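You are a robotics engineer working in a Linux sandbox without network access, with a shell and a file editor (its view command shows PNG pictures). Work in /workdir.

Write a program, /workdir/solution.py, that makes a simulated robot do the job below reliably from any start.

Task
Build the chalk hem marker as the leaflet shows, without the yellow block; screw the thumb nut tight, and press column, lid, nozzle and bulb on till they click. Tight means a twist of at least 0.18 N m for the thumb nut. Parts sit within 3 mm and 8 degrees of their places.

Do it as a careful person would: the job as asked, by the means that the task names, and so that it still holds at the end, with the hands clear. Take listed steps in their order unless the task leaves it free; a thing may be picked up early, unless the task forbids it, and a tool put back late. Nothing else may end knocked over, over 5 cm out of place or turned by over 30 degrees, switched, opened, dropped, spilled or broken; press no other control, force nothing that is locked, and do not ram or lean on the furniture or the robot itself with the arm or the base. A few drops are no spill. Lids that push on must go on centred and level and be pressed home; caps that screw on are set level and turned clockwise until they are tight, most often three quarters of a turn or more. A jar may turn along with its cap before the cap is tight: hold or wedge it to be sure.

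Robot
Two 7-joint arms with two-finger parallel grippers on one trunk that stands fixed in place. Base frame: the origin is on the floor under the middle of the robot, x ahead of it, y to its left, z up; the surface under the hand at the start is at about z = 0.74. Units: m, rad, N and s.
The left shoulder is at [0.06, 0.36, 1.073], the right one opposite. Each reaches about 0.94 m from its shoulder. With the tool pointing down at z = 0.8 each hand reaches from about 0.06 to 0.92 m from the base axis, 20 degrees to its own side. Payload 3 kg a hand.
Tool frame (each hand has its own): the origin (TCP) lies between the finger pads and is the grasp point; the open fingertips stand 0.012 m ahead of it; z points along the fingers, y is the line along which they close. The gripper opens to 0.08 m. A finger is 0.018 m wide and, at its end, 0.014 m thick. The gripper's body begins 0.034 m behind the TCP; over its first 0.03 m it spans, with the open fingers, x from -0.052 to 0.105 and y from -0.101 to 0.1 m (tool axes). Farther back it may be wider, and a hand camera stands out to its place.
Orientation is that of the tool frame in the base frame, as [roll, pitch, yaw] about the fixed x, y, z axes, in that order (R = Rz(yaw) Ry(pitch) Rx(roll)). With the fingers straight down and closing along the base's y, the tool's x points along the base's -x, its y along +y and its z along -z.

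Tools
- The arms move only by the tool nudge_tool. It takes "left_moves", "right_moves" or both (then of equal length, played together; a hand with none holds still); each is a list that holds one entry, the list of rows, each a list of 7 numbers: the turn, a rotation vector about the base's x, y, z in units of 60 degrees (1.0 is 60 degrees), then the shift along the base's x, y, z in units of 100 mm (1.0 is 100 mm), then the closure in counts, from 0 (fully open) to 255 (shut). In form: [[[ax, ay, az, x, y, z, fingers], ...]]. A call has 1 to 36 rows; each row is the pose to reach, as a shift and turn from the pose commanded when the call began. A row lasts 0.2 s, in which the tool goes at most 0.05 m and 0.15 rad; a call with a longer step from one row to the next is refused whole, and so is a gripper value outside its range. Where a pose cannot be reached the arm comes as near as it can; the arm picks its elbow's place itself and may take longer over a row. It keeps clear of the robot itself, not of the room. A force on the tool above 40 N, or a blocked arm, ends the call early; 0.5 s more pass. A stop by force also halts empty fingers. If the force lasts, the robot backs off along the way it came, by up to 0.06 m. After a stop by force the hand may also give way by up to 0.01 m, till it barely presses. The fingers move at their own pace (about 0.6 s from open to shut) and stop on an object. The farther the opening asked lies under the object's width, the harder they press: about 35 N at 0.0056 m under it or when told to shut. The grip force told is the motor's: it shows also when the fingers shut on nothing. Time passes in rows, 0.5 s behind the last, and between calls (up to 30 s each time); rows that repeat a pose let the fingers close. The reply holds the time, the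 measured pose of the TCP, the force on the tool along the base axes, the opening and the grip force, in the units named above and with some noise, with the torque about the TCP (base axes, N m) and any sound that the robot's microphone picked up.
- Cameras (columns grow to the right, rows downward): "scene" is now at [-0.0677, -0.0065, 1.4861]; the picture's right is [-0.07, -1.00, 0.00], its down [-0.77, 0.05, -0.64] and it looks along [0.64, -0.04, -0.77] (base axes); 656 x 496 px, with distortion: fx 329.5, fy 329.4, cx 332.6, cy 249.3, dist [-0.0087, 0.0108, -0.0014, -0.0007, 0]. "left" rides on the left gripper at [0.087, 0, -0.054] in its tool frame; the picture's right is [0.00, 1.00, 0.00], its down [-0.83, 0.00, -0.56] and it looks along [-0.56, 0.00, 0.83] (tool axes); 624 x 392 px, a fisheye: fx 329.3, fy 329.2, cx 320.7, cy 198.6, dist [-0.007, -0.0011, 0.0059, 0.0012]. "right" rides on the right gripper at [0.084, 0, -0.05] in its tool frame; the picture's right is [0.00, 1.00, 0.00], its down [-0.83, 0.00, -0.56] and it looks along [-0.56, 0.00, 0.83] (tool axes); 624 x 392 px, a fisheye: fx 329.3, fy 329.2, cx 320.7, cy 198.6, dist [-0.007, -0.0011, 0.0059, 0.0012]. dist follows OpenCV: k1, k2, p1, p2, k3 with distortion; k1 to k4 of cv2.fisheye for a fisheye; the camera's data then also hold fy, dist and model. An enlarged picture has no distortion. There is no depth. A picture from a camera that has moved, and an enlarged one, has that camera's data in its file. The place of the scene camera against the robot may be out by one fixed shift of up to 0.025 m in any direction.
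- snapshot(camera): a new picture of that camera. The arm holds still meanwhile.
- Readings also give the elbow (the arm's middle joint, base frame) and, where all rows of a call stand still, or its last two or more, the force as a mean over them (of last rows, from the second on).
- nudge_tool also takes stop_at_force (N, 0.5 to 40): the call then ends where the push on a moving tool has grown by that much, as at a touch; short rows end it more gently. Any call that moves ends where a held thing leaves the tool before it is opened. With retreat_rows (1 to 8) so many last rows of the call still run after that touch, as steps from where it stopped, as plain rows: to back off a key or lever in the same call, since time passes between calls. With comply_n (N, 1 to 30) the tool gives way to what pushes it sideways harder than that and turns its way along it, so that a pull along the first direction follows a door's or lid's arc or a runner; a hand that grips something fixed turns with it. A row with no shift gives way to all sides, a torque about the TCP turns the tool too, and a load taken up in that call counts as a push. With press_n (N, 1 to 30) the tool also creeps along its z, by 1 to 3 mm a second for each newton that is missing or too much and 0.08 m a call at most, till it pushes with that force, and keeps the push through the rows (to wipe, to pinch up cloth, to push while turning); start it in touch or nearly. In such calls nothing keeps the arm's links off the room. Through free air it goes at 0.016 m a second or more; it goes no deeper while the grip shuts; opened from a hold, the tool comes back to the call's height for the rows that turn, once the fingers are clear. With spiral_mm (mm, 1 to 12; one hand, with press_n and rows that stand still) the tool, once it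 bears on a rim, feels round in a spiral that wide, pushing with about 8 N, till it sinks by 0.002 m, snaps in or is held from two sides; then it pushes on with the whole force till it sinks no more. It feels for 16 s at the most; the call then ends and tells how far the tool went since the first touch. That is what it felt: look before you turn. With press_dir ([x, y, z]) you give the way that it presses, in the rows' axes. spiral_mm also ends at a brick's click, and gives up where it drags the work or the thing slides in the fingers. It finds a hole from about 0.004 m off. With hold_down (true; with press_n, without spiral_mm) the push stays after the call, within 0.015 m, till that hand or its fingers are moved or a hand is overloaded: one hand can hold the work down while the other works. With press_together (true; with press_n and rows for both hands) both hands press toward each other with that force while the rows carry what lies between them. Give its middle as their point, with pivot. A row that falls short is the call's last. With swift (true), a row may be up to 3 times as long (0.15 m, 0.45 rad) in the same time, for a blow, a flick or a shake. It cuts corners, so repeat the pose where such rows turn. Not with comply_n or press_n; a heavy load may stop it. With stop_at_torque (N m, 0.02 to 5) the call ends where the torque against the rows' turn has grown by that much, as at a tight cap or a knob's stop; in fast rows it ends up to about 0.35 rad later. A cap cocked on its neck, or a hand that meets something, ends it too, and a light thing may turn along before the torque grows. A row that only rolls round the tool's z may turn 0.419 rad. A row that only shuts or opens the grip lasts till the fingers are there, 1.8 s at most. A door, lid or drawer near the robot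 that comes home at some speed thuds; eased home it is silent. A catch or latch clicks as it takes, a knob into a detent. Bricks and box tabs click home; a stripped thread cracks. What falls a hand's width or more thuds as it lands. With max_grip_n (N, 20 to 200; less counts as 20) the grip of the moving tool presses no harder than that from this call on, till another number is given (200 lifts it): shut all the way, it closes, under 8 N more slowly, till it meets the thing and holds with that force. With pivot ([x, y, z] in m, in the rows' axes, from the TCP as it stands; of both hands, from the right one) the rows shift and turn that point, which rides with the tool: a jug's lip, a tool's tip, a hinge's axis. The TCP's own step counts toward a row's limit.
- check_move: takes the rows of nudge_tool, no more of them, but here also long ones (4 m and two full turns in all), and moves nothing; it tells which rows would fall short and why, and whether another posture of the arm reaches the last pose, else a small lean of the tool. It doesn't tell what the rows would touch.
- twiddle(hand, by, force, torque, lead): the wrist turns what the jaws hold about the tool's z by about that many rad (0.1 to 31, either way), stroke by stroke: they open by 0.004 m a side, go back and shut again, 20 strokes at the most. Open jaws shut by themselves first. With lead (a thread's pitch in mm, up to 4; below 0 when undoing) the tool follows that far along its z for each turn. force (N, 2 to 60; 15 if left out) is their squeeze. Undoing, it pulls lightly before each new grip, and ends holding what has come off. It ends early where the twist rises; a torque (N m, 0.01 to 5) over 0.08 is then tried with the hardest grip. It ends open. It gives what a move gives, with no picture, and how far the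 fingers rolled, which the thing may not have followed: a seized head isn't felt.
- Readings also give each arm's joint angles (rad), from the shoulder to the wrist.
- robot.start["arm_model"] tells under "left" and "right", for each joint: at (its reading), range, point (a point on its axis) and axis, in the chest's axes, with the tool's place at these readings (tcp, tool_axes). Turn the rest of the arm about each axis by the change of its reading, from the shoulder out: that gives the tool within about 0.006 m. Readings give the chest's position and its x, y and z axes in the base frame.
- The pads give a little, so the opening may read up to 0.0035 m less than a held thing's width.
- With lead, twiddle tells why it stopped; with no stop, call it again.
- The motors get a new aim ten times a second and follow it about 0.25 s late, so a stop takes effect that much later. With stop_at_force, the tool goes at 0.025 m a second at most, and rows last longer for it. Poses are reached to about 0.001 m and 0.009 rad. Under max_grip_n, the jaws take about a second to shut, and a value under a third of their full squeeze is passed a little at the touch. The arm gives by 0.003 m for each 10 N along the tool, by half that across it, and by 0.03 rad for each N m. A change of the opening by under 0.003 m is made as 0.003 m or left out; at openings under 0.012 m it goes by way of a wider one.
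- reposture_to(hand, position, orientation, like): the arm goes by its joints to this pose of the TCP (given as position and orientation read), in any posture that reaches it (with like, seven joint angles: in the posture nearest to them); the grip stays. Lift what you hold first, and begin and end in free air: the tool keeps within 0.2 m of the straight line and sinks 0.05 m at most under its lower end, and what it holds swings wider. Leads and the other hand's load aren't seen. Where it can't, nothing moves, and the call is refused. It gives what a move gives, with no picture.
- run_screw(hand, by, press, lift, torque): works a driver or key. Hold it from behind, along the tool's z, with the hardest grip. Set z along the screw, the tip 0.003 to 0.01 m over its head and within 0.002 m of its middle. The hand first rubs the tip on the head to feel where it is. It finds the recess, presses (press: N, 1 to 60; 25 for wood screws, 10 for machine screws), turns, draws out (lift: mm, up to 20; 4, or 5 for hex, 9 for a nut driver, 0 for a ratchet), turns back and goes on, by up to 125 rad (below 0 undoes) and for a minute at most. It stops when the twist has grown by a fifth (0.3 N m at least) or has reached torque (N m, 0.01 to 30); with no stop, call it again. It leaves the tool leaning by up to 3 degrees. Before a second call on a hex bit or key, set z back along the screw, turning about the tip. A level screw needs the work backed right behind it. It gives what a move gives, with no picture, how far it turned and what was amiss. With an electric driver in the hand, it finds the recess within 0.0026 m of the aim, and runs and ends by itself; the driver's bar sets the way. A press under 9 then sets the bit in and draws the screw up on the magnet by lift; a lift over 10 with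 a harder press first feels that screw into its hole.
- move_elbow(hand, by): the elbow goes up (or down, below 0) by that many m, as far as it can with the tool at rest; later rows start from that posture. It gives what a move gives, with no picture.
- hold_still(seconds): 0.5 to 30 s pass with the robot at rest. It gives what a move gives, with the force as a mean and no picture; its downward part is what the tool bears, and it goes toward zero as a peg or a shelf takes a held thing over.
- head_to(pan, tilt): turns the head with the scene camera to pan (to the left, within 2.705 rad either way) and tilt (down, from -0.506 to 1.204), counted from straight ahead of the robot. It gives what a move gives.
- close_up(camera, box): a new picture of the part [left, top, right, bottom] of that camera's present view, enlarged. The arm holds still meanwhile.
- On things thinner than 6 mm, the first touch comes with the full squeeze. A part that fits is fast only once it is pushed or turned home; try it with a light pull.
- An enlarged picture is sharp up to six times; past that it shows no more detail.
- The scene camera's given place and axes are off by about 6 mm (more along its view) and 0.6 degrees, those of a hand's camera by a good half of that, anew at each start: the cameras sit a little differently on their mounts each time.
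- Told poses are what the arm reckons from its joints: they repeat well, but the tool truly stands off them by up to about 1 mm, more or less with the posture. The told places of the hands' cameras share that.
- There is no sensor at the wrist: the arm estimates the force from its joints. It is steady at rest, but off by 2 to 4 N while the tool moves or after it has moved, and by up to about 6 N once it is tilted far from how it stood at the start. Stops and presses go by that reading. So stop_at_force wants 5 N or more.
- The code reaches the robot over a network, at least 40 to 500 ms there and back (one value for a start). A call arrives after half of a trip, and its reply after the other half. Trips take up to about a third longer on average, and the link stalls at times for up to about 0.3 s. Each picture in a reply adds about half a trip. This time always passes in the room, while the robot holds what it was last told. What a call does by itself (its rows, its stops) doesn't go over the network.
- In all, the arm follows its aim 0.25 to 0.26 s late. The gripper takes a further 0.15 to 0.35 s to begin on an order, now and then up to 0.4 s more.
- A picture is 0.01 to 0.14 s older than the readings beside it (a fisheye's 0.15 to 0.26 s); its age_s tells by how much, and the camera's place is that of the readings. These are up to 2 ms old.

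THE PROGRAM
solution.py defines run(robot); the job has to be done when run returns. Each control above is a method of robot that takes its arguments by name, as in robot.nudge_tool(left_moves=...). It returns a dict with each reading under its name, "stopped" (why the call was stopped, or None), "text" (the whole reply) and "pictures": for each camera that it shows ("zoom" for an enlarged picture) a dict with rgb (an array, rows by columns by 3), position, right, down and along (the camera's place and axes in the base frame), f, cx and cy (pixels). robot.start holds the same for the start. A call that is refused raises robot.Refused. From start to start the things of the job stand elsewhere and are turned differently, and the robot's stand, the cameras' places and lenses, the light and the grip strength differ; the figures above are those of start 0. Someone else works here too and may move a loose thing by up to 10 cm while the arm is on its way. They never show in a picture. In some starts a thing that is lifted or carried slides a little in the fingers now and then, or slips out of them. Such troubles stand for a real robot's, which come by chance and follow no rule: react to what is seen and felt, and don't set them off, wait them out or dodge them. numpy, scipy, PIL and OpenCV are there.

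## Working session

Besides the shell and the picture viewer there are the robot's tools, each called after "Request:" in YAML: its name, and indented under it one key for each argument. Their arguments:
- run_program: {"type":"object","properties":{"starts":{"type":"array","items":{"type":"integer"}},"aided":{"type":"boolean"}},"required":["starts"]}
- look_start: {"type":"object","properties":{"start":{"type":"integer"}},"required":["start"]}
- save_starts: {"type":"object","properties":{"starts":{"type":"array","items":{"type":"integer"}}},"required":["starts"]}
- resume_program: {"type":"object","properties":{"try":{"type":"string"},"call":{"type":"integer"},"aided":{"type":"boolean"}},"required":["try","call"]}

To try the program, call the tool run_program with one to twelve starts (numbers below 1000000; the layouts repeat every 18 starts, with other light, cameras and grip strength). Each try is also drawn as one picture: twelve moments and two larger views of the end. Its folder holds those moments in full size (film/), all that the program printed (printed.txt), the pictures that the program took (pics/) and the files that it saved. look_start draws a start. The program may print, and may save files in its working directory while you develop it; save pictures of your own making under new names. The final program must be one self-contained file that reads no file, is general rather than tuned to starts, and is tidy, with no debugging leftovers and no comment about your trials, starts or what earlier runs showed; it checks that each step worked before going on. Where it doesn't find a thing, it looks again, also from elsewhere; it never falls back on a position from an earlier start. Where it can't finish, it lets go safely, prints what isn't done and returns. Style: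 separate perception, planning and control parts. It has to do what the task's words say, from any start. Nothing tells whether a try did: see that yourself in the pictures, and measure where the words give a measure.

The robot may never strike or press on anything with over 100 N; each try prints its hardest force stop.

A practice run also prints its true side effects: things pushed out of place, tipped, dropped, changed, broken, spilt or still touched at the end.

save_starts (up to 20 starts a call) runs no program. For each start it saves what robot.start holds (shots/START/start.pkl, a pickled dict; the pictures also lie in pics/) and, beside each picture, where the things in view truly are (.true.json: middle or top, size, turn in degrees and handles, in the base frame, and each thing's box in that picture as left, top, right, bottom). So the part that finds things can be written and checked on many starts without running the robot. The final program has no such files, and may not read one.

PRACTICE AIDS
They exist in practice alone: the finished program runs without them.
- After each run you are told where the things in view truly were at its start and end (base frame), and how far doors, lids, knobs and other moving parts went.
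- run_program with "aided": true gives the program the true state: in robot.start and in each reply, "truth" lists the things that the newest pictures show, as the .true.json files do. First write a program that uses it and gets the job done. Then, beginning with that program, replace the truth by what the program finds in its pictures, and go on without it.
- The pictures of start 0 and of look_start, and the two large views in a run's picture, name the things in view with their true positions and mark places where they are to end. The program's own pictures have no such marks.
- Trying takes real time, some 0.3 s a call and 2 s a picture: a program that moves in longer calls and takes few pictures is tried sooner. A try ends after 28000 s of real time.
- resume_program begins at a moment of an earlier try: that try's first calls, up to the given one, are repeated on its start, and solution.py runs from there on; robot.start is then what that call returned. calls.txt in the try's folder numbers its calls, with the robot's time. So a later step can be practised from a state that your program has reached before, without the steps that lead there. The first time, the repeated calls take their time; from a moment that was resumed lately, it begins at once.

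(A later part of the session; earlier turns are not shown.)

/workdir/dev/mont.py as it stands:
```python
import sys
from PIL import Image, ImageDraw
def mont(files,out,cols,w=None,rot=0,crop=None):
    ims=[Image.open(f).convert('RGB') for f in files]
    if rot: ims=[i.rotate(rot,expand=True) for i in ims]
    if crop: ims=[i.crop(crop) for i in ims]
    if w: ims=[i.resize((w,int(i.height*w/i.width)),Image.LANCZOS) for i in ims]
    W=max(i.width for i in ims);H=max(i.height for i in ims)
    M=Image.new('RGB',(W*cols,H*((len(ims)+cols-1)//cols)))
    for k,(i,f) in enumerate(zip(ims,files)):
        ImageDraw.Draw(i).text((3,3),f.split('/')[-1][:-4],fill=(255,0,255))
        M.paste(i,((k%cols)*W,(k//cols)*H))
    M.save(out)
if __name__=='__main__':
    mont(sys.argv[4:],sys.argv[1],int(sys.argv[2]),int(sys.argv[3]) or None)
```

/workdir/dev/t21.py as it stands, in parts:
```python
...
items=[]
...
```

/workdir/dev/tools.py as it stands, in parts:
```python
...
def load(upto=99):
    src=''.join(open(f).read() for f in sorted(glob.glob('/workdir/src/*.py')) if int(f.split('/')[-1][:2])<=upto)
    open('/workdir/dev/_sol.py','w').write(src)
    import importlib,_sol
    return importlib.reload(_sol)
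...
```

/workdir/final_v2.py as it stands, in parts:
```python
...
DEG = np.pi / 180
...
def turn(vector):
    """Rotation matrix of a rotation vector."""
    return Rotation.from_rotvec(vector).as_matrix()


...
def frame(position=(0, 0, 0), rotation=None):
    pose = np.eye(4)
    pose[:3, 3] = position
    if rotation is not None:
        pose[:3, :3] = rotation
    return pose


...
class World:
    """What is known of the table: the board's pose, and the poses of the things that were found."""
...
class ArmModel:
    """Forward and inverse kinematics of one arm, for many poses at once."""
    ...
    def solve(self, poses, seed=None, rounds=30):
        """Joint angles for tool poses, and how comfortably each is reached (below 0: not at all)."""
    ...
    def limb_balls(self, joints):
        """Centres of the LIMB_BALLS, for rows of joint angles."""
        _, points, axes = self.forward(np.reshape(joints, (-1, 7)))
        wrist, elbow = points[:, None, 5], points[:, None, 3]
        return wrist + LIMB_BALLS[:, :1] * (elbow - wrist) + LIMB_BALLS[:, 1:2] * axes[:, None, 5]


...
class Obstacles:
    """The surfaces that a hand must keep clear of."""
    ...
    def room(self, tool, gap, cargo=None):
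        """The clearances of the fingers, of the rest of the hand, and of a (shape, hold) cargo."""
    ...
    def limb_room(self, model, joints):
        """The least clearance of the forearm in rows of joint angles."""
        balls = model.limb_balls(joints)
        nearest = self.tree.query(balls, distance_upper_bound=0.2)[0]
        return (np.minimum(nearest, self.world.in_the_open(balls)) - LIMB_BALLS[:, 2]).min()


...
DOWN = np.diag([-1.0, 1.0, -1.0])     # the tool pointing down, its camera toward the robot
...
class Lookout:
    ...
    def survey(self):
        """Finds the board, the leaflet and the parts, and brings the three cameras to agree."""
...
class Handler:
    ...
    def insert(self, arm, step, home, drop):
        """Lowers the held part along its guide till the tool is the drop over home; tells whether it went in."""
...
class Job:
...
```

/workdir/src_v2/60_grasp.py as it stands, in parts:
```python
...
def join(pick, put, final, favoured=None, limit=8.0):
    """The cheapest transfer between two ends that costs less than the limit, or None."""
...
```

```bash
cd /workdir; cat src/27_world.py; sed -n 1,166p src/50_arm.py
```

```text
# The work board: origin in the middle of its top, x across it (away from the robot), y along it.
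BOARD_HALF = np.array([0.16, 0.40])
BOARD_THICKNESS = 0.009
BOARD_TOP = 0.749
BOARD = Shape(prism(oblong(*BOARD_HALF / MM), -0.2, 0, "grey"), spacing=50 * MM)
BOARD_RIM = np.c_[resampled(oblong(*BOARD_HALF), 200), np.zeros(800)]
SHAPES["rests"] = Shape(prism(oblong(32, 14), 0, 12, "wood", at=(90, -270)),
                        lathe([(3.5, 0), (3.5, 9)], "wood", at=(92, -160)))

# The leaflet leans back on its stand: origin on the table under its lower edge, x away from the robot.
LEAFLET_SHEET = frame(rotation=turn(30 * DEG * Y))
LEAFLET_COLUMNS = np.linspace(-201.5, 201.5, 6) * MM      # the lines between its panels, on the sheet
LEAFLET_ROWS = np.linspace(12, 274, 4) * MM
SHAPES["leaflet"] = Shape(loft([(oblong(96, 210) + (96, 0), 0), (oblong(3, 210) + (156, 0), 265)], "any"),
                          spacing=7 * MM)


TABLE_END, TABLE_BACK = 0.715, 0.53     # how far from the board's middle walls and furniture may begin
DECKS = {"base": ((0, 0, BASE_TOP), (80, 55)), "carriage": ((-58, -8, 5), (47, 34))}


class World:
    """What is known of the table: the board's pose, and the poses of the things that were found."""

    def __init__(self, board):
        self.board = board
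        self.poses = {"rests": board}
        self.built = ["base"]       # the parts that are together
        self.doubtful = set()       # the loose parts that need a closer look before they are taken

    def bodies(self, without=()):
        return [(SHAPES[name], pose) for name, pose in self.poses.items() if name not in without]

    def screens(self, without=()):
        """All that can hide something from a camera."""
        return self.bodies(without) + [(BOARD, shifted(self.board, -MM * Z))]

    def middle(self, name):
        return carry(self.poses[name], SHAPES[name].middle)

    def off_board(self, points):
        """How far points lie outside the board's outline (below 0: inside)."""
        return (np.abs(carry(inverse(self.board), points)[..., :2]) - BOARD_HALF).max(-1)

    def floor(self, points):
        """Height of the board, or of the table beside it, under points."""
        return self.board[2, 3] - BOARD_THICKNESS * (self.off_board(points) > 0)

    def in_the_open(self, points):
        """Distance of points from the ground under them, and from the room round the table."""
        local = carry(inverse(self.board), points)
        return np.minimum(points[..., 2] - self.floor(points),
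                          np.minimum(TABLE_END - np.abs(local[..., 1]), TABLE_BACK - local[..., 0]))

    def decks(self):
        """The plates of the marker on which a part may come to lie: the middle of each top, and its half sizes."""
        return [(self.poses[name] @ frame(np.array(middle) * MM), np.array(half) * MM)
                for name, (middle, half) in DECKS.items() if name in self.built and name in self.poses]

    def over_ground(self, points):
        """Distance of points from the table, the board and the decks (below 0: inside)."""
        distance = points[..., 2] - (self.board[2, 3] - BOARD_THICKNESS)
        for top, half in [(self.board, BOARD_HALF)] + self.decks():
            local = carry(inverse(top), points)
            beside, above = (np.abs(local[..., :2]) - half).max(-1), np.maximum(local[..., 2], -12 * MM - local[..., 2])
            outside = np.hypot(np.maximum(beside, 0), np.maximum(above, 0))
            distance = np.minimum(distance, outside + np.minimum(np.maximum(beside, above), 0))
        return distance

    def rested(self, shape, pose):
        """The pose raised or lowered till the shape just touches the board or the table."""
        points = carry(pose, shape.probes)
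        return shifted(pose, (self.floor(points) - points[:, 2]).max() * Z)

    def without(self, names):
        """A copy that knows nothing of these things."""
        world = World(self.board)
        world.poses = {name: pose for name, pose in self.poses.items() if name not in names}
        world.built = [name for name in self.built if name not in names]
        return world

    def move(self, motion):
        self.board = motion @ self.board
        self.poses = {name: motion @ pose for name, pose in self.poses.items()}

    def correct(self, name, pose):
        """Takes a built part's new place and heading; the others follow it along the board."""
        old = self.poses[name]
        spin = turn(turn_vector(pose[:3, :3] @ old[:3, :3].T)[2] * Z)
        motion = turned(frame((pose - old)[:3, 3] * (1, 1, 0)), spin, pose[:3, 3])
        self.poses.update({other: motion @ self.poses[other] for other in self.built})


# =============================================================================
# Planning: reach and clearance
# =============================================================================

class ArmModel:
    """Forward and inverse kinematics of one arm, for many poses at once."""

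    REST = np.array([0.15, 0.1, 0.0, 2.0, 0.0, 1.1, 0.0])
    LOW = np.array([-1.9, -1.5, -1.4, 0.62, -1.9, -0.3])       # the postures that plans keep to
    HIGH = np.array([1.9, 1.55, 1.4, 2.98, 1.9, 2.9])

    def __init__(self, told, chest):
        self.zero = np.array(told["at"])
        self.roll_range = np.array(told["range"][6])
        self.points = np.array(told["point"]) + chest
        self.axes = unit(np.array(told["axis"]))
        self.crosses = np.cross(np.eye(3), self.axes[:, None])      # the matrices of the cross products with them
        self.tool = frame(np.array(told["tcp"]) + chest, np.array(told["tool_axes"]).T)
        self.roll_sign = np.sign(self.axes[6] @ self.tool[:3, 2])
        self.shoulder = self.points[0]
        self.solved = {}
        self.shunned = []       # tool poses at which something went wrong

    def forward(self, joints):
        """Tool poses, and the points and axes of the joints, for rows of joint angles."""
        count = len(joints)
        rotation, shift = np.tile(np.eye(3), (count, 1, 1)), np.zeros((count, 3))
        points, axes = np.zeros((2, count, 7, 3))
        for k, (point, axis, cross) in enumerate(zip(self.points, self.axes, self.crosses)):
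            points[:, k], axes[:, k] = rotation @ point + shift, rotation @ axis
            angle = (joints[:, k] - self.zero[k])[:, None, None]
            rotation = rotation @ (np.eye(3) + np.sin(angle) * cross + (1 - np.cos(angle)) * cross @ cross)
            shift = points[:, k] - rotation @ point
        poses = np.tile(np.eye(4), (count, 1, 1))
        poses[:, :3, :3], poses[:, :3, 3] = rotation, shift
        return poses @ self.tool, points, axes

    def solve(self, poses, seed=None, rounds=30):
        """Joint angles for tool poses, and how comfortably each is reached (below 0: not at all)."""
        poses = np.asarray(poses).reshape(-1, 4, 4)
        joints = np.tile(self.REST if seed is None else seed, (len(poses), 1))
        for k in range(rounds):
            reached, points, axes = self.forward(joints)
            error = np.c_[poses[:, :3, 3] - reached[:, :3, 3], 0.3 * np.cross(reached[:, :3, 2], poses[:, :3, 2])]
            jacobian = np.concatenate([np.cross(axes, reached[:, None, :3, 3] - points), 0.3 * axes], 2)[:, :6]
            jacobian[..., 3:] -= reached[:, None, :3, 2] * np.sum(jacobian[..., 3:] * reached[:, None, :3, 2], 2,
                                                                  keepdims=True)
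            ease = (self.REST - joints)[:, :6] * [0.1, 0, 0.25, 0, 0.1, 0.05] * (k < rounds - 6)
            rest = error - np.einsum("njk,nj->nk", jacobian, ease)
            gram = jacobian.transpose(0, 2, 1) @ jacobian + 3e-4 * np.eye(6)
            step = ease + (jacobian @ np.linalg.solve(gram, rest[..., None]))[..., 0]
            step *= np.minimum(1, 0.4 / np.maximum(np.abs(step).max(1, keepdims=True), 1e-9))
            joints[:, :6] = np.clip(joints[:, :6] + step, self.LOW - 0.1, self.HIGH + 0.1)
        reached = self.forward(joints)[0]
        local = reached[:, :3, :3].transpose(0, 2, 1) @ poses[:, :3, :3]
        roll = joints[:, 6] + self.roll_sign * np.arctan2(local[:, 1, 0], local[:, 0, 0])
        middle = self.roll_range.mean()
        joints[:, 6] = (roll - middle + np.pi) % (2 * np.pi) + middle - np.pi
        margins = np.c_[joints[:, :6] - self.LOW, self.HIGH - joints[:, :6],
                        np.ptp(self.roll_range) / 2 - 0.25 - np.abs(joints[:, 6] - middle)]
        missed = (np.linalg.norm(reached[:, :3, 3] - poses[:, :3, 3], axis=1) > 1 * MM) | (local[:, 2, 2] < 0.9999)
        return joints, np.where(missed, -1.0, margins.min(1))

    @staticmethod
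    def cells(poses):
        """Keys that are equal for tool poses so close that one posture stands for all."""
        return np.c_[poses[:, :3, 3] / 0.015, poses[:, :3, 2] * 30, poses[:, :3, 0] * 30].round()

    def posture(self, pose):
        """Like solve, for one pose and only roughly."""
        key = tuple(self.cells(pose[None])[0])
        if key not in self.solved:
            self.solved[key] = [result[0] for result in self.solve(pose)]
        return self.solved[key]

    def distrust(self, poses):
        """For each tool pose, how many of the shunned ones it is like."""
        return sum((np.linalg.norm(poses[:, :3, 3] - other[:3, 3], axis=1) < 0.02)
                   & (np.sum(poses[:, :3, :3] * other[:3, :3], (1, 2)) > 1 + 2 * np.cos(20 * DEG))
                   for other in self.shunned)

    def limb_balls(self, joints):
        """Centres of the LIMB_BALLS, for rows of joint angles."""
        _, points, axes = self.forward(np.reshape(joints, (-1, 7)))
        wrist, elbow = points[:, None, 5], points[:, None, 3]
        return wrist + LIMB_BALLS[:, :1] * (elbow - wrist) + LIMB_BALLS[:, 1:2] * axes[:, None, 5]


# Balls that hold the forearm: share of the way from the wrist to the elbow, shift along the wrist's axis, radius.
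LIMB_BALLS = np.array([(0, aside, 0.06) for aside in (-0.08, -0.04, 0, 0.04, 0.08)]
                      + [(share, aside, 0.05) for share in (0.18, 0.36) for aside in (-0.07, 0, 0.07)]
                      + [(0.55, 0, 0.075), (1, 0, 0.1)])
OPEN = 0.08         # the widest opening of the fingers
FINGERTIP = 0.013   # how far ahead of the TCP their tips touch a thing


CAMERA_TURN = turn(-34 * DEG * Y)
HAND_BODY = np.array([[(-20, -102, -60), (20, 102, -34)],         # palm
                      [(-30, -102, -112), (30, 102, -60)],
                      [(-52, -18, -78), (-20, 18, -39)],          # box beside the palm
                      [(20, -8, -104), (56, 8, -78)],             # camera stalk
                      [(56, -8, -90), (86, 8, -62)],
                      [(-46, -90, -150), (46, 90, -100)],         # flange and wrist
                      [(-55, -55, -290), (55, 55, -150)]]) * MM
CAMERA_BOX = np.array([[(-13, -15, -28), (13, 15, 0)]]) * MM      # along the camera's axes, from its lens
CAMERA_PLACE = frame((0.085, 0, -0.052), CAMERA_TURN)


def finger_boxes(gap):
    """The fingers as boxes in the tool frame (lowest and highest corners); the first two are the tips."""
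    half = gap / 2 / MM
    finger = np.array([[(-9, half, -7), (9, half + 14.5, 12)],
                       [(-10, half + 7, -16), (10, half + 22, -7)],
                       [(-10.5, half + 12, -34), (10.5, half + 26.5, -16)]])
    mirrored = finger.copy()
    mirrored[:, :, 1] = -finger[:, ::-1, 1]
    return np.stack([finger, mirrored], 1).reshape(-1, 2, 3) * MM


def box_distances(boxes, points):
    """For each box, its distance to the nearest of the points (0 if one is inside)."""
    if not len(points):
        return np.full(len(boxes), 1.0)
    boxes, points = boxes.astype(np.float32)[..., None], np.ascontiguousarray(points.T, np.float32)
    outside = np.maximum(np.maximum(boxes[:, 0] - points, points - boxes[:, 1]), 0)
    return np.sqrt(np.square(outside).sum(1).min(1))


def box_corners(boxes):
    picks = np.array(list(itertools.product((0, 1), repeat=3)))
    return boxes[:, picks, np.arange(3)]


class Obstacles:
    """The surfaces that a hand must keep clear of."""

    def __init__(self, world, without=()):
        clouds = [carry(pose, shape.points) for shape, pose in world.bodies(without)]
        points = np.concatenate(clouds + [carry(world.board, BOARD_RIM)])
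        self.world, self.tree = world, cKDTree(points)
        self.cloud = np.r_[points.T, [np.ones(len(points))]].astype(np.float32)

    def clearance(self, boxes, pose):
        """The least distance, up to 4 cm, of boxes in a frame from anything."""
        above = self.world.in_the_open(carry(pose, box_corners(boxes))).min()
        local = inverse(pose)[:3].astype(np.float32) @ self.cloud
        low, high = np.float32([boxes[:, 0].min(0) - 0.04, boxes[:, 1].max(0) + 0.04])[..., None]
        near = ((local > low) & (local < high)).all(0)
        return min(above, 0.04, box_distances(boxes, local.compress(near, 1).T).min())

    def room(self, tool, gap, cargo=None):
        """The clearances of the fingers, of the rest of the hand, and of a (shape, hold) cargo."""
        fingers = self.clearance(finger_boxes(gap), tool)
        body = min(self.clearance(HAND_BODY, tool), self.clearance(CAMERA_BOX, tool @ CAMERA_PLACE))
        if cargo is None:
            return fingers, body, 0.04
        shape, hold = cargo
        return fingers, body, self.clearance(np.array([[shape.corners.min(0), shape.corners.max(0)]]), tool @ hold)

    def limb_room(self, model, joints):
        """The least clearance of the forearm in rows of joint angles."""
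        balls = model.limb_balls(joints)
        nearest = self.tree.query(balls, distance_upper_bound=0.2)[0]
        return (np.minimum(nearest, self.world.in_the_open(balls)) - LIMB_BALLS[:, 2]).min()
```

```bash
cd /workdir; export OMP_NUM_THREADS=1 OPENBLAS_NUM_THREADS=1; cat > dev/t70.py <<'EOF'
import pickle,json,sys,numpy as np
sys.path.insert(0,'/workdir')
np.set_printoptions(precision=3,suppress=True,linewidth=150)
from final_v2 import *
st=pickle.load(open('shots/116/start.pkl','rb'))
m=ArmModel(st['arm_model']['right'],np.array(st['chest position']))
park=frame((0.64,-0.46,1.03),DOWN)
j,c=m.solve(park)
print(j,c, m.limb_balls(j)[0])
for by,yaw in ((0.11,0),(0.117,2),(0.11,-2),(0.11,-4),(0.14,0)):
    w=World(frame((0.595,by,0.749),turn(yaw*DEG*Z)))
    o=Obstacles(w)
    print(by,yaw,o.room(park,0.08),o.limb_room(m,j))
EOF
python3 dev/t70.py; cat runs/029_start116/pics/012_zoom.json 2>/dev/null| head -3; grep -n "TABLE_END\|TABLE_BACK\|parking" src/*.py
```

```text
[[-0.085  0.16  -0.09   1.973  0.017  1.009 -0.183]] [1.007] [[ 0.539 -0.523  1.237]
 [ 0.546 -0.483  1.237]
 [ 0.553 -0.444  1.237]
 [ 0.561 -0.405  1.237]
 [ 0.568 -0.365  1.237]
 [ 0.475 -0.501  1.261]
 [ 0.488 -0.432  1.261]
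 [ 0.501 -0.363  1.261]
 [ 0.41  -0.489  1.286]
 [ 0.423 -0.42   1.286]
 [ 0.435 -0.352  1.286]
 [ 0.354 -0.408  1.311]
 [ 0.19  -0.378  1.372]]
0.11 0 (0.04, 0.04, 0.04) 0.022293869761593477
0.117 2 (0.04, np.float64(0.0337961662013464), 0.04) 0.017641191131385014
0.11 -2 (0.04, 0.04, 0.04) 0.020721667561455603
0.11 -4 (0.04, 0.04, 0.04) 0.019922235806307087
0.14 0 (0.04, np.float64(0.0129999999999999), 0.04) -0.00770613023840655
src/27_world.py:18:TABLE_END, TABLE_BACK = 0.715, 0.53     # how far from the board's middle walls and furniture may begin
src/27_world.py:53:                          np.minimum(TABLE_END - np.abs(local[..., 1]), TABLE_BACK - local[..., 0]))
src/70_control.py:79:        self.parking = frame((0.64, np.sign(self.model.shoulder[1]) * 0.46, 1.03), DOWN)
src/70_control.py:102:        return np.linalg.norm((self.tool - self.parking)[:3, 3]) < 0.03
src/70_control.py:231:                self.travel(arm, arm.parking, 1, 0.03)
src/70_control.py:237:            if rows is None and not (arm.parked or goal is arm.parking):
src/70_control.py:238:                self.travel(arm, arm.parking, 1, 0.03)
```

```bash
cd /workdir; export OMP_NUM_THREADS=1 OPENBLAS_NUM_THREADS=1; cat > dev/t71.py <<'EOF'
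import pickle,json,sys,numpy as np
sys.path.insert(0,'/workdir')
np.set_printoptions(precision=3,suppress=True,linewidth=150)
import final_v2 as S
from final_v2 import *
from PIL import Image
st=pickle.load(open('shots/116/start.pkl','rb'))
def pic(n):
    j=json.load(open('runs/029_start116/pics/%03d_zoom.json'%n)); j['rgb']=np.array(Image.open('runs/029_start116/pics/%03d_zoom.png'%n).convert('RGB')); return j
print({k:v for k,v in pic(4).items() if k!='rgb'})
class R:
    start=st; Refused=KeyError
    def __init__(s): s.n=iter([4,5,6,7,8,9,10,11,14,15,16,17])
    def close_up(s,**k): return {'pictures':{'zoom':pic(next(s.n))}}
job=Job(R()); job.rig.park=lambda but=None:None; job.lookout.register=lambda:None
job.lookout.survey(); w=job.world
print(w.board, list(w.poses)); print(w.poses['leaflet'])
pickle.dump((w.board,w.poses),open('/tmp/w116.pkl','wb'))
EOF
ls runs/029_start116/pics | grep png | head -22 | tr '\n' ' '; python3 dev/t71.py
```

```text
000_left.png 000_right.png 000_scene.png 004_zoom.png 005_zoom.png 006_zoom.png 007_zoom.png 008_zoom.png 009_zoom.png 010_zoom.png 011_zoom.png 014_zoom.png 015_zoom.png 016_zoom.png 017_zoom.png 019_zoom.png 021_zoom.png 022_zoom.png 023_zoom.png 024_zoom.png 025_zoom.png 026_zoom.png {'position': [-0.063, 0.013, 1.4931], 'right': [0.1276, -0.9918, 0.0], 'down': [-0.7156, -0.0921, -0.6925], 'along': [0.6868, 0.0883, -0.7215], 'f': 397.9, 'cx': 276.1, 'cy': 205.2, 'age_s': 0.13}
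[[ 1.    -0.021  0.     0.593]
 [ 0.021  1.     0.     0.127]
 [ 0.     0.     1.     0.749]
 [ 0.     0.     0.     1.   ]] ['rests', 'leaflet', 'base', 'column', 'carriage', 'nozzle', 'bulb', 'yellow block', 'sleeve', 'lid', 'nut', 'blue block', 'jar', 'pipe', 'red block', 'sieve']
[[ 0.995  0.099  0.     0.835]
 [-0.099  0.995  0.     0.223]
 [ 0.     0.     1.     0.74 ]
 [ 0.     0.     0.     1.   ]]
```

```bash
cd /workdir; export OMP_NUM_THREADS=1 OPENBLAS_NUM_THREADS=1; cat > dev/t72.py <<'EOF'
import pickle,json,sys,numpy as np
sys.path.insert(0,'/workdir')
np.set_printoptions(precision=3,suppress=True,linewidth=150)
import final_v2 as S
from final_v2 import *
st=pickle.load(open('shots/116/start.pkl','rb'))
m=ArmModel(st['arm_model']['right'],np.array(st['chest position']))
park=frame((0.64,-0.46,1.03),DOWN)
b,p=pickle.load(open('/tmp/w116.pkl','rb')); w=World(b); w.poses=p; o=Obstacles(w)
j,c=m.solve(park); print(o.room(park,.08),o.limb_room(m,j))
EOF
python3 dev/t72.py; python3 - <<'EOF'
import json,glob
# truth of board y by layout
for f in sorted(glob.glob('/workdir/shots/*/pics/000_scene.true.json'),key=lambda s:int(s.split('/')[3]))[:18]:
    t=json.load(open(f)); t=t if isinstance(t,list) else t.get('things',t)
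    for x in t:
        if 'board' in x['name']: print(f.split('/')[3],x['middle'],x.get('turn'),end=' | ')
EOF
```

```text
(0.04, np.float64(0.0240876553914241), 0.04) 0.006127483346852258Traceback (most recent call last):
  File "<stdin>", line 6, in <module>
KeyError: 'middle'
```

View /workdir/runs/029_start118/film.png

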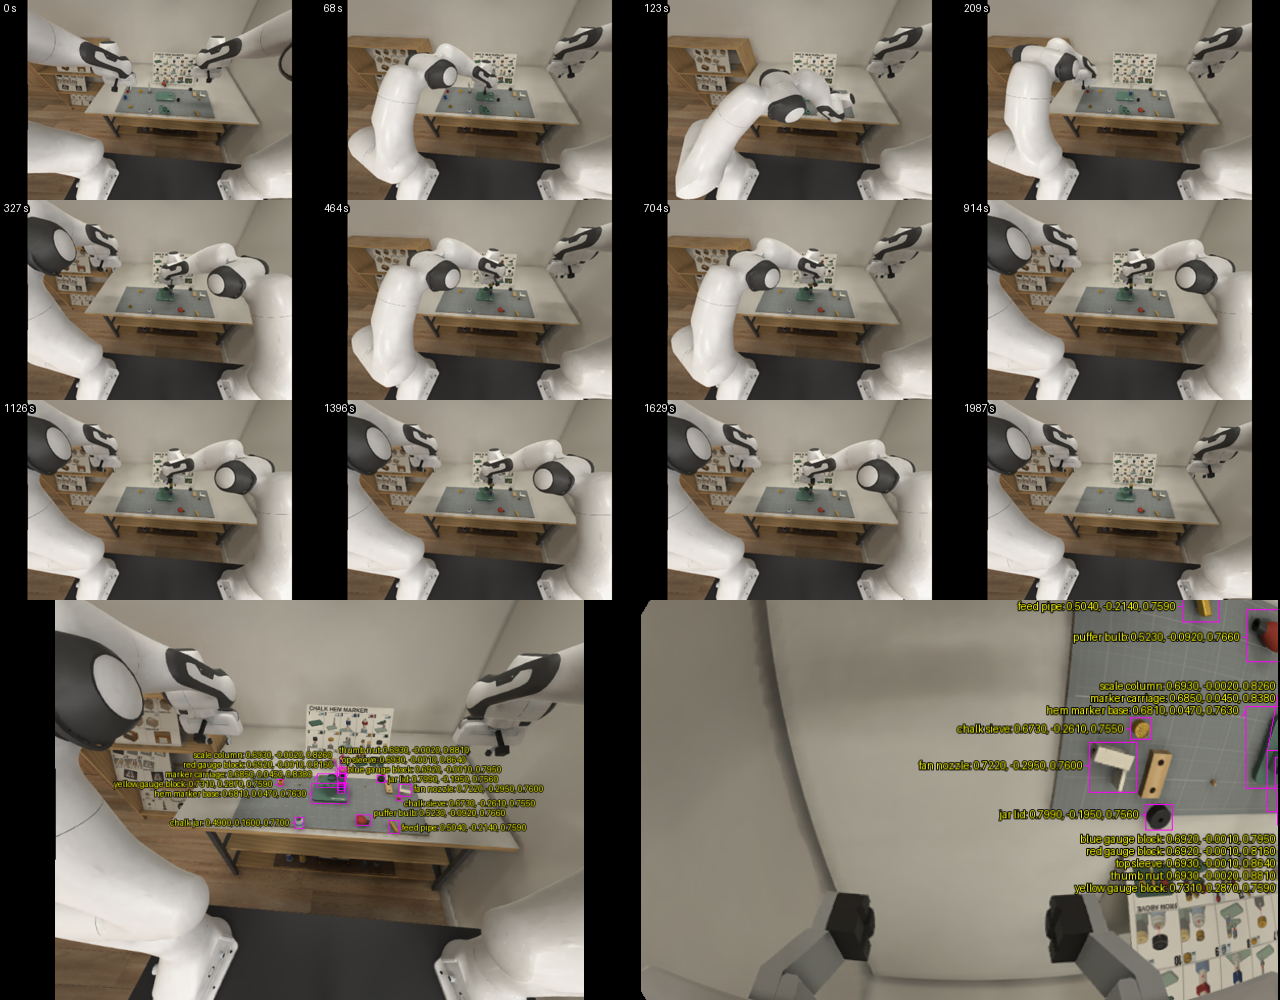

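```bash
cd /workdir; python3 - <<'EOF'
L=[l.split() for l in open('runs/029_start118/calls.txt')]
out=[];prev=None
for l in L[:520]:
    if prev and prev[2]==l[3]: prev[3]=l[0]; continue
    prev=[l[0],l[1],l[3],l[0]]; out.append(prev)
print(' '.join('%s-%s(%s)%s'%(a,d,t,{'nudge_tool':'N','close_up':'P','move_elbow':'E'}.get(n,n)) for a,t,n,d in out))
EOF
ls runs/029_start118/pics/*.png | xargs -n1 basename | cut -d_ -f1 | tr '\n' ' '
```

```text
1-2(2.4)N 3-10(5.4)P 11-11(31.3)N 12-15(31.5)P 16-17(37.0)N 18-21(41.8)P 22-31(48.4)N 32-32(78.4)P 33-34(83.9)N 35-35(87.2)E 36-36(87.3)P 37-37(102.1)N 38-38(102.3)P 39-47(103.7)N 48-48(131.4)P 49-54(134.0)N 55-56(147.9)P 57-62(150.0)N 63-63(162.6)P 64-64(169.2)N 65-66(169.4)P 67-72(170.9)N 73-74(185.9)P 75-80(187.7)N 81-81(202.6)P 82-82(208.0)N 83-83(208.1)P 84-89(209.4)N 90-91(224.1)P 92-96(225.5)N 97-97(237.6)P 98-98(240.9)N 99-99(241.1)P 100-100(246.6)N 101-101(246.9)P 102-102(253.6)N 103-103(253.8)P 104-109(256.1)N 110-111(269.7)P 112-117(273.2)N 118-118(289.4)P 119-120(294.0)N 121-121(298.5)P 122-127(299.8)N 128-129(312.6)P 130-137(313.9)N 138-138(329.4)P 139-140(334.6)N 141-141(338.4)P 142-147(339.6)N 148-154(351.9)P 155-155(365.7)N 156-156(365.9)P 157-162(367.1)N 163-169(379.8)P 170-170(394.2)N 171-171(394.4)P 172-177(395.6)N 178-179(408.6)P 180-185(411.2)N 186-186(422.8)P 187-445(423.9)N 446-452(746.5)P 453-454(761.5)N 455-456(763.9)P 457-457(768.7)N 458-458(768.9)P 459-462(770.0)N 463-463(776.9)E 464-520(778.9)N
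000 000 000 004 005 006 007 008 009 010 011 014 015 016 017 021 022 024 025 041 046 049 063 072 073 081 084 085 093 094 102 104 113 114 1165 1166 1167 1168 1169 1170 1171 1173 1174 1176 121 123 126 128 136 137 1388 1389 1390 1391 1392 1393 1394 1396 1397 1399 145 149 157 158 168 171 179 180 181 182 183 184 185 188 195 196 197 198 199 200 201 204 211 212 220 491 492 493 494 495 496 497 500 501 503 717 718 719 720 721 722 723 725 726 729 941 942 943 944 945 946 947 950 951 953 
```

```bash
cd /workdir; python3 dev/mont.py /tmp/m.png 3 430 runs/029_start118/pics/{211,212,220,500,501,503}_zoom.png; sed -n 186,262p runs/029_start118/calls.txt | awk '{printf "%s:%.1f ", $1,$2-p; p=$2}'; echo; cat dev/t62.py | head -40
```

```text
186:422.8 187:1.1 188:2.0 189:2.0 190:2.1 191:2.0 192:1.7 193:1.5 194:2.2 195:1.4 196:2.3 197:1.9 198:1.8 199:1.5 200:2.0 201:1.7 202:2.3 203:1.9 204:1.6 205:2.1 206:2.0 207:1.7 208:2.3 209:2.0 210:1.7 211:2.4 212:1.9 213:1.7 214:2.1 215:1.9 216:1.7 217:1.9 218:1.8 219:1.7 220:2.1 221:1.9 222:1.7 223:2.0 224:2.2 225:1.6 226:2.1 227:1.9 228:1.7 229:1.5 230:1.8 231:1.7 232:2.1 233:1.9 234:1.6 235:1.5 236:1.9 237:1.7 238:2.1 239:1.9 240:1.8 241:1.5 242:1.9 243:1.7 244:1.7 245:0.9 246:0.9 247:0.9 248:0.9 249:0.9 250:0.8 251:0.9 252:1.5 253:1.3 254:2.2 255:0.9 256:0.9 257:0.9 258:0.9 259:0.9 260:0.9 261:0.9 262:1.4 
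import pickle,glob,numpy as np,sys
from scipy.spatial.transform import Rotation as Ro
for f in sorted(sum((glob.glob('runs/%s/log.pkl'%p) for p in sys.argv[1:]),[])):
    s,log=pickle.load(open(f,'rb')); out=[]
    for i,(n,k,r) in enumerate(log):
        if k.get('max_grip_n')==20 and not isinstance(r,str):
            h='left' if 'left_moves' in k else 'right'
            if k[h+'_moves'][0][0][6]!=255: continue
            q=log[i-1][2]; t={x['name']:x for x in q['truth']}
            if 'thumb nut' not in t: continue
            R=Ro.from_euler('xyz',q[h+'_orientation']).as_matrix(); c=np.array(t['thumb nut']['centre']); off=R.T@(c-q[h+'_position'])*1e3
            if np.hypot(*off[:2])>15: continue
            after=[x[2] for x in log[i+1:i+3] if not isinstance(x[2],str) and h+'_finger_gap' in x[2]]
            lost=any(a[h+'_finger_gap']<0.02 for a in after); z=min(a[h+'_position'][2] for a in after+[r])
            out.append('%s%.1f,%.1f z%.1f F%.0f%s'%(h[0],off[0],off[1],z*1e3-880,max(np.hypot(*a[h+'_wrist_force'][:2]) for a in after),' LOST' if lost else ''))
    print(f.split('/')[1][4:],' | '.join(out[:4]+[o for o in out[4:] if 'LOST' in o]))
```

View /tmp/m.png

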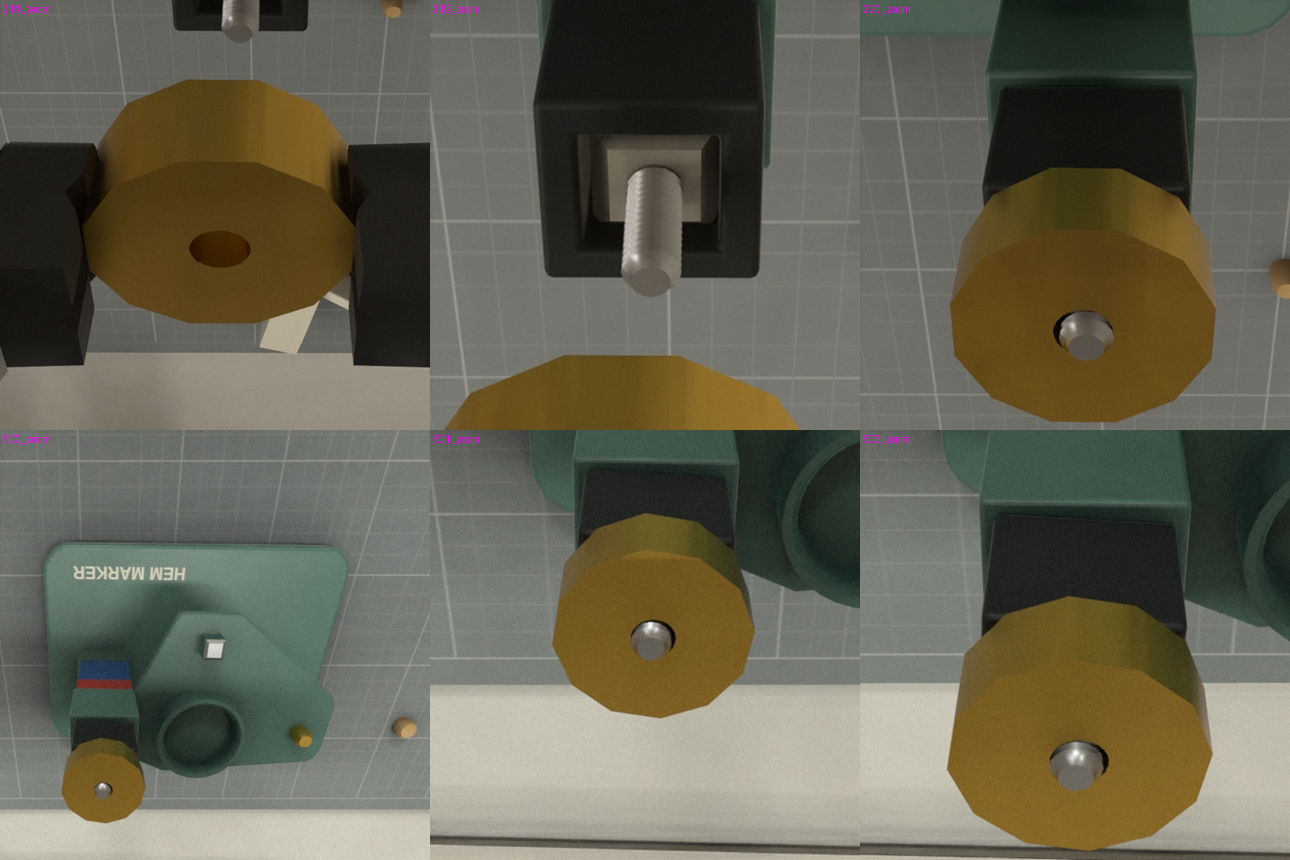

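```bash
cd /workdir; cat src/28_steps.py | sed -n 1,122p; grep -n "nut" src/25_parts.py
```

```text
ROUND = 24      # the symmetry that stands for a round thing


@dataclass
class Pinch:
    """Two faces by which the pads may take a part (lengths in mm)."""
    width: float
    low: float              # the stretch of the part's height that they cover
    high: float
    breadth: float = 0      # half their breadth; 0 on a round part
    spin: float = 0         # the pads close along the part's y, turned so many degrees about its z
    tip: float = 0          # and tipped by so many toward its z


@dataclass
class Step:
    """One step of the leaflet (lengths in mm)."""
    name: str
    on: str                 # the part that takes it
    place: tuple            # its origin in that part's frame
    entry: float            # how far over its place it first meets what guides it
    symmetry: int           # how many turns about its axis leave it alike
    pinches: list
    drops: tuple = (0,)     # how far it may slide down its guide once it is let go; the first is preferred
    fixing: str = "rests"   # or "clicks", or "screws"
    righting: float = 20    # let go with this lean (degrees), it settles on its foot

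    @property
    def play(self):
        """By how much (m) the part may fall short when it has gone in as far as it goes freely."""
        return {"rests": 2.5, "clicks": 5, "screws": 8.5}[self.fixing] * MM


def square(width, low, high):
    return [Pinch(width, low, high, width / 2, spin) for spin in (0, 90)]


STEPS = [
    Step("column", "base", (*BASE_PEG, 14), 14, 4, square(14, 70, 101)[:1], fixing="clicks", righting=0),
    Step("blue block", "column", (0, 0, 18), 107, 4, square(26, 0, 28)[:1], drops=(48,)),
    Step("red block", "column", (0, 0, 46), 79, 4, square(26, 0, 14)[:1], drops=(34,)),
    Step("carriage", "column", (0, 0, 60), 65, 1, square(28, 12, 30), drops=(4,), righting=10),
    Step("sleeve", "column", (0, 0, 90), 35, 4, square(24, 0, 22)[:1]),
    Step("nut", "column", (0, 0, 112), 13, ROUND, [Pinch(29.5, 0, 11)], fixing="screws", righting=30),
    Step("jar", "carriage", (*CUP, 5), 10, ROUND, [Pinch(32, 12, 34)], righting=10),
    Step("sieve", "jar", (0, 0, 26), 16, ROUND, [Pinch(19.6, 1, 13)], drops=(13,), righting=30),
    Step("lid", "jar", (0, 0, 34), 8, ROUND, [Pinch(34.4, 0, 14)], fixing="clicks", righting=30),
    Step("nozzle", "carriage", (*NOZZLE_PEG, 5), 10, 1,
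         square(18, 16, 49) + [Pinch(49, 15.5, 33.5, 9, spin, 90) for spin in (0, 90)], fixing="clicks", righting=5),
    Step("pipe", "carriage", (-44, -16, 46), 8, 2, [Pinch(12, 10, 18, 10, 90), Pinch(54, 10, 18, 4)],
         drops=(0, 3), righting=0),
    Step("bulb", "carriage", (*BULB_PEG, 5), 10, ROUND,
         [Pinch(38, 30, 41), Pinch(39.5, 31, 40, tip=25), Pinch(39.5, 31, 40, tip=-25), Pinch(56, 24, 32, 4, tip=90)],
         fixing="clicks", righting=0),
]
STEP_OF = {step.name: step for step in STEPS}
SYMMETRY = {"base": 1, "yellow block": 4, **{step.name: step.symmetry for step in STEPS}}
SOFT = ("bulb",)
TWO_WAY_UP = ("blue block", "red block", "yellow block", "sleeve", "nut")
MAIN_COLOUR = {name: COLOURS[np.bincount(SHAPES[name].point_colours)[1:].argmax() + 1] for name in SYMMETRY}
MAIN_COLOUR["jar"] = "blue"


def spins(symmetry):
    """The poses about z that leave a part of this symmetry alike."""
    return np.array([frame(rotation=turn(2 * np.pi * k / symmetry * Z)) for k in range(symmetry)])


def nearest_spin(pose, symmetry, like):
    """The same part, with its frame spun to agree best with another frame."""
    local = pose[:3, :3].T @ like[:3, :3]
    angle = np.arctan2(local[1, 0] - local[0, 1], local[0, 0] + local[1, 1])
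    if symmetry != ROUND:
        angle = np.round(angle * symmetry / (2 * np.pi)) * 2 * np.pi / symmetry
    return pose @ frame(rotation=turn(angle * Z))


def seat_of(step, world):
    """Where a step's part belongs, going by the parts that take it."""
    seat = world.poses[step.on] @ frame(np.array(step.place) * MM)
    if step.name == "pipe":
        ends = [carry(world.poses[name], (0, 0, SHAPES[name].corners[:, 2].max())) for name in ("lid", "nozzle")]
        middle = np.mean(ends, 0)
        rotation = swing(seat[:3, 1], unit(ends[0] - ends[1])) @ seat[:3, :3]
        return frame(middle - step.entry * MM * rotation[:, 2], rotation)
    return seat


def guide_spots(step, world):
    """For each part that takes a step's part, points round the top of its peg or mouth."""
    seat = seat_of(step, world)
    top = carry(seat, step.entry * MM * Z)
    spots = {}
    for name in ("lid", "nozzle") if step.name == "pipe" else (step.on,):
        points = carry(world.poses[name], SHAPES[name].corners)
        points = points[np.abs(points[:, 2] - top[2]) < 2.5 * MM]
        spots[name] = points[np.linalg.norm(points - top, axis=1) < (0.04 if step.name == "pipe" else 0.021)]
    return spots


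def ways_up(name, pose):
    """A part's pose, and that pose turned over if the part is alike both ways up."""
    return [pose] + [pose @ turned(np.eye(4), turn(np.pi * X), SHAPES[name].middle)] * (name in TWO_WAY_UP)


def alike(name, pose, like):
    """The pose of the same lying part that is nearest to another, going by the part's symmetry."""
    return nearest_spin(max(ways_up(name, pose), key=lambda way: way[:3, 2] @ like[:3, 2]), SYMMETRY[name], like)


def apart(name, first, second):
    """How far any point of a part is from itself at another pose."""
    corners = SHAPES[name].corners
    return np.linalg.norm(carry(alike(name, first, second), corners) - carry(second, corners), axis=1).max()


def midway(name, first, second):
    second, middle = alike(name, second, first), SHAPES[name].middle
    rotation = turn(turn_vector(second[:3, :3] @ first[:3, :3].T) / 2) @ first[:3, :3]
    return frame((carry(first, middle) + carry(second, middle)) / 2 - rotation @ middle, rotation)


48:    "nut": Shape(loft([(resampled(disc(15.1, 12), 3), 0), (resampled(disc(15.1, 12), 3), 11.05),
```

```bash
cd /workdir; python3 - <<'EOF'
import glob,os
for d in sorted(glob.glob('runs/029_start*')):
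    L=[l.split() for l in open(d+'/calls.txt')]
    pics=sorted(int(os.path.basename(p).split('_')[0]) for p in glob.glob(d+'/pics/*_zoom.png'))
    idx=[i for i,l in enumerate(L) if l[3]=='close_up']
    for k,(a,b) in enumerate(zip(idx,idx[1:])):
        if b-a>40:
            print(d[-3:],'call',a+1,'len',b-a,'pics',pics[k-2:k+2],'dt',[round(float(L[i][1])-float(L[i-1][1]),1) for i in range(idx[k-1]+1,a)]); break
EOF
```

```text
110 call 163 len 79 pics [185, 186, 194, 279] dt [0.8, 1.8, 1.6, 2.4, 1.3, 2.0, 2.2]
111 call 184 len 81 pics [210, 212, 220, 307] dt [2.1, 2.0, 2.4, 1.4, 2.2, 3.5, 2.3]
112 call 155 len 79 pics [176, 178, 186, 271] dt [1.3, 2.0, 1.8, 2.6, 1.4, 2.2, 2.7]
113 call 145 len 79 pics [167, 168, 176, 261] dt [1.3, 2.0, 2.8, 1.7, 2.2, 2.5]
114 call 145 len 79 pics [166, 167, 177, 262] dt [1.4, 2.2, 2.1, 2.0, 2.3, 1.6, 2.3, 2.6]
115 call 167 len 79 pics [192, 193, 201, 286] dt [1.3, 2.1, 2.8, 1.7, 2.3, 2.6]
117 call 153 len 81 pics [175, 176, 185, 272] dt [1.5, 2.0, 1.7, 2.7, 1.4, 2.2, 2.4]
118 call 186 len 260 pics [211, 212, 220, 491] dt [1.4, 1.9, 2.8, 2.1, 2.4, 2.3]
119 call 151 len 79 pics [173, 174, 181, 267] dt [1.3, 1.8, 2.5, 1.4, 2.0, 2.2]
```

```bash
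cd /workdir; R=runs/029_start; python3 dev/mont.py /tmp/m.png 5 270 ${R}110/pics/194_zoom.png ${R}111/pics/220_zoom.png ${R}112/pics/186_zoom.png ${R}113/pics/176_zoom.png ${R}114/pics/177_zoom.png ${R}115/pics/201_zoom.png ${R}117/pics/185_zoom.png ${R}119/pics/181_zoom.png ${R}118/pics/220_zoom.png  ${R}118/pics/1399_zoom.png; grep -h -A8 "===== nut" runs/02[346]*/notes.txt | grep -E "down|bear|feel" | cut -c1-110 | head -30
```

```text
[133] down True d0.5 -0.5 5.6 r-0.1 0.1 0.3 [0.4, 0.2, 1.2] None
[136] down True d1.1 0.3 12.9 r-0.0 -0.2 -0.1 [0.0, -0.2, 0.8] None
[137] feel d0.0 0.3 6.7 r0.1 -0.2 0.4 {'stopped': 'stopped in row 3 (left hand): it sank and bears again, or i
[128] down True d0.1 -0.6 6.3 r-0.2 0.2 -0.5 [0.0, 0.7, -1.1] None
[144] down True d-0.3 -0.7 12.1 r0.1 -0.0 -0.3 [3.6, 0.1, 2.2] None
[145] feel d-2.0 -1.2 5.0 r0.3 -0.4 -0.3 {'stopped': 'stopped in row 3 (left hand): it sank and bears again, o
[138] down True d0.4 -0.0 14.3 r-0.3 -0.0 -0.2 [-0.6, 0.5, -0.4] None
[139] feel d-0.8 1.8 7.3 r-0.4 -0.1 -0.3 {'stopped': 'stopped in row 3 (left hand): it sank and bears again, o
[152] down True d0.7 -0.4 5.8 r-0.1 0.2 -0.1 [0.7, 0.7, -0.4] None
[135] down True d0.1 -0.0 12.3 r0.1 -0.2 0.1 [-0.9, -0.1, 1.1] None
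[136] feel d-0.8 0.4 5.3 r-0.1 -0.3 0.1 {'stopped': 'stopped in row 3 (left hand): it sank and bears again, or
[168] down True d-0.3 0.3 5.9 r-0.1 -0.1 -0.0 [-0.9, -0.9, -0.3] None
[146] down True d-0.1 0.1 13.8 r-0.2 -0.0 0.2 [-1.7, 1.8, 1.5] None
[147] feel d-0.5 0.4 7.2 r-0.0 0.0 0.2 {'stopped': 'stopped in row 3 (left hand): it sank and bears again, or 
[124] down True d1.0 -0.7 6.0 r0.1 -0.2 -0.0 [0.8, -1.6, 0.0] None
[134] down d0.2 1.1 6.1 r-0.1 -0.3 0.2 [-0.8, 2.5, 0.5] None
```

View /tmp/m.png

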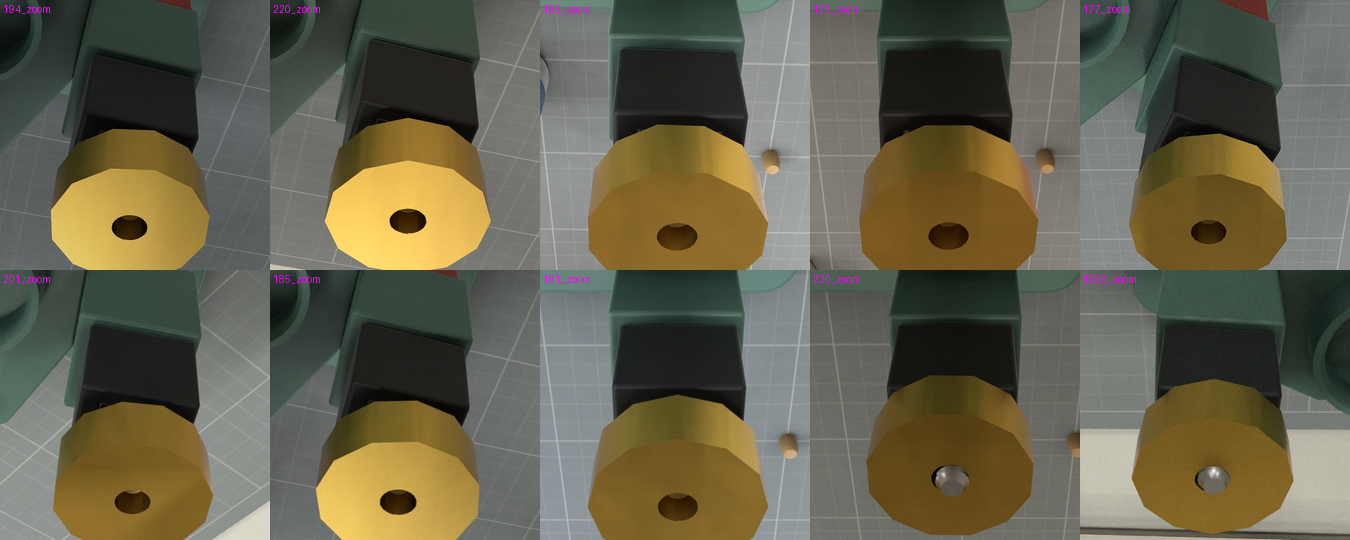

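```bash
cd /workdir; cat > dev/x_head.py <<'EOF'
import numpy as np
from scipy.spatial.transform import Rotation as Ro
H='left'
def show(tag,r):
    t={x['name']:x for x in r.get('truth',[])}
    n=t.get('thumb nut'); c=t.get('scale column')
    s=''
    if n: s=' nut '+str({k:(np.round(v,4).tolist() if not isinstance(v,(str,dict)) else v) for k,v in n.items() if k not in('name','box','size','handles')})
    print(tag,'tcp',(np.array(r[H+'_position'])*1e3).round(1),'rpy',np.degrees(r[H+'_orientation']).round(1),'F',r[H+'_wrist_force'],'T',r[H+'_ft_torque'],'gap',r[H+'_finger_gap'],r.get('heard'),(r['stopped'] or '')[:50],s)
def mv(robot,rows,close=255,**k):
    return robot.nudge_tool(**{H+'_moves':[[[*[v/60 for v in row[3:6]+[0]*(6-len(row))][:3],*[v/100 for v in row[:3]],close] for row in rows]]},**k)
def snap(robot):
    return robot.close_up(camera=H,box=[250,130,390,270])
EOF
cat dev/x_head.py > solution.py; cat >> solution.py <<'EOF'
def run(robot):
    show('start',robot.start)
    r=snap(robot); show('snap',r); print([x for x in r['truth'] if x['name'] in('thumb nut','scale column','top sleeve')])
    for k in range(10):
        r=mv(robot,[[0,0,1]]*3); show('up%d'%(k+1),r)
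    r=snap(robot); show('snap',r)
    r=mv(robot,[[0,0,-k] for k in range(1,13)]+[[0,0,-12]],stop_at_force=8); show('down',r)
    r=snap(robot); show('snap',r)
EOF
```

```text
(no output)
```

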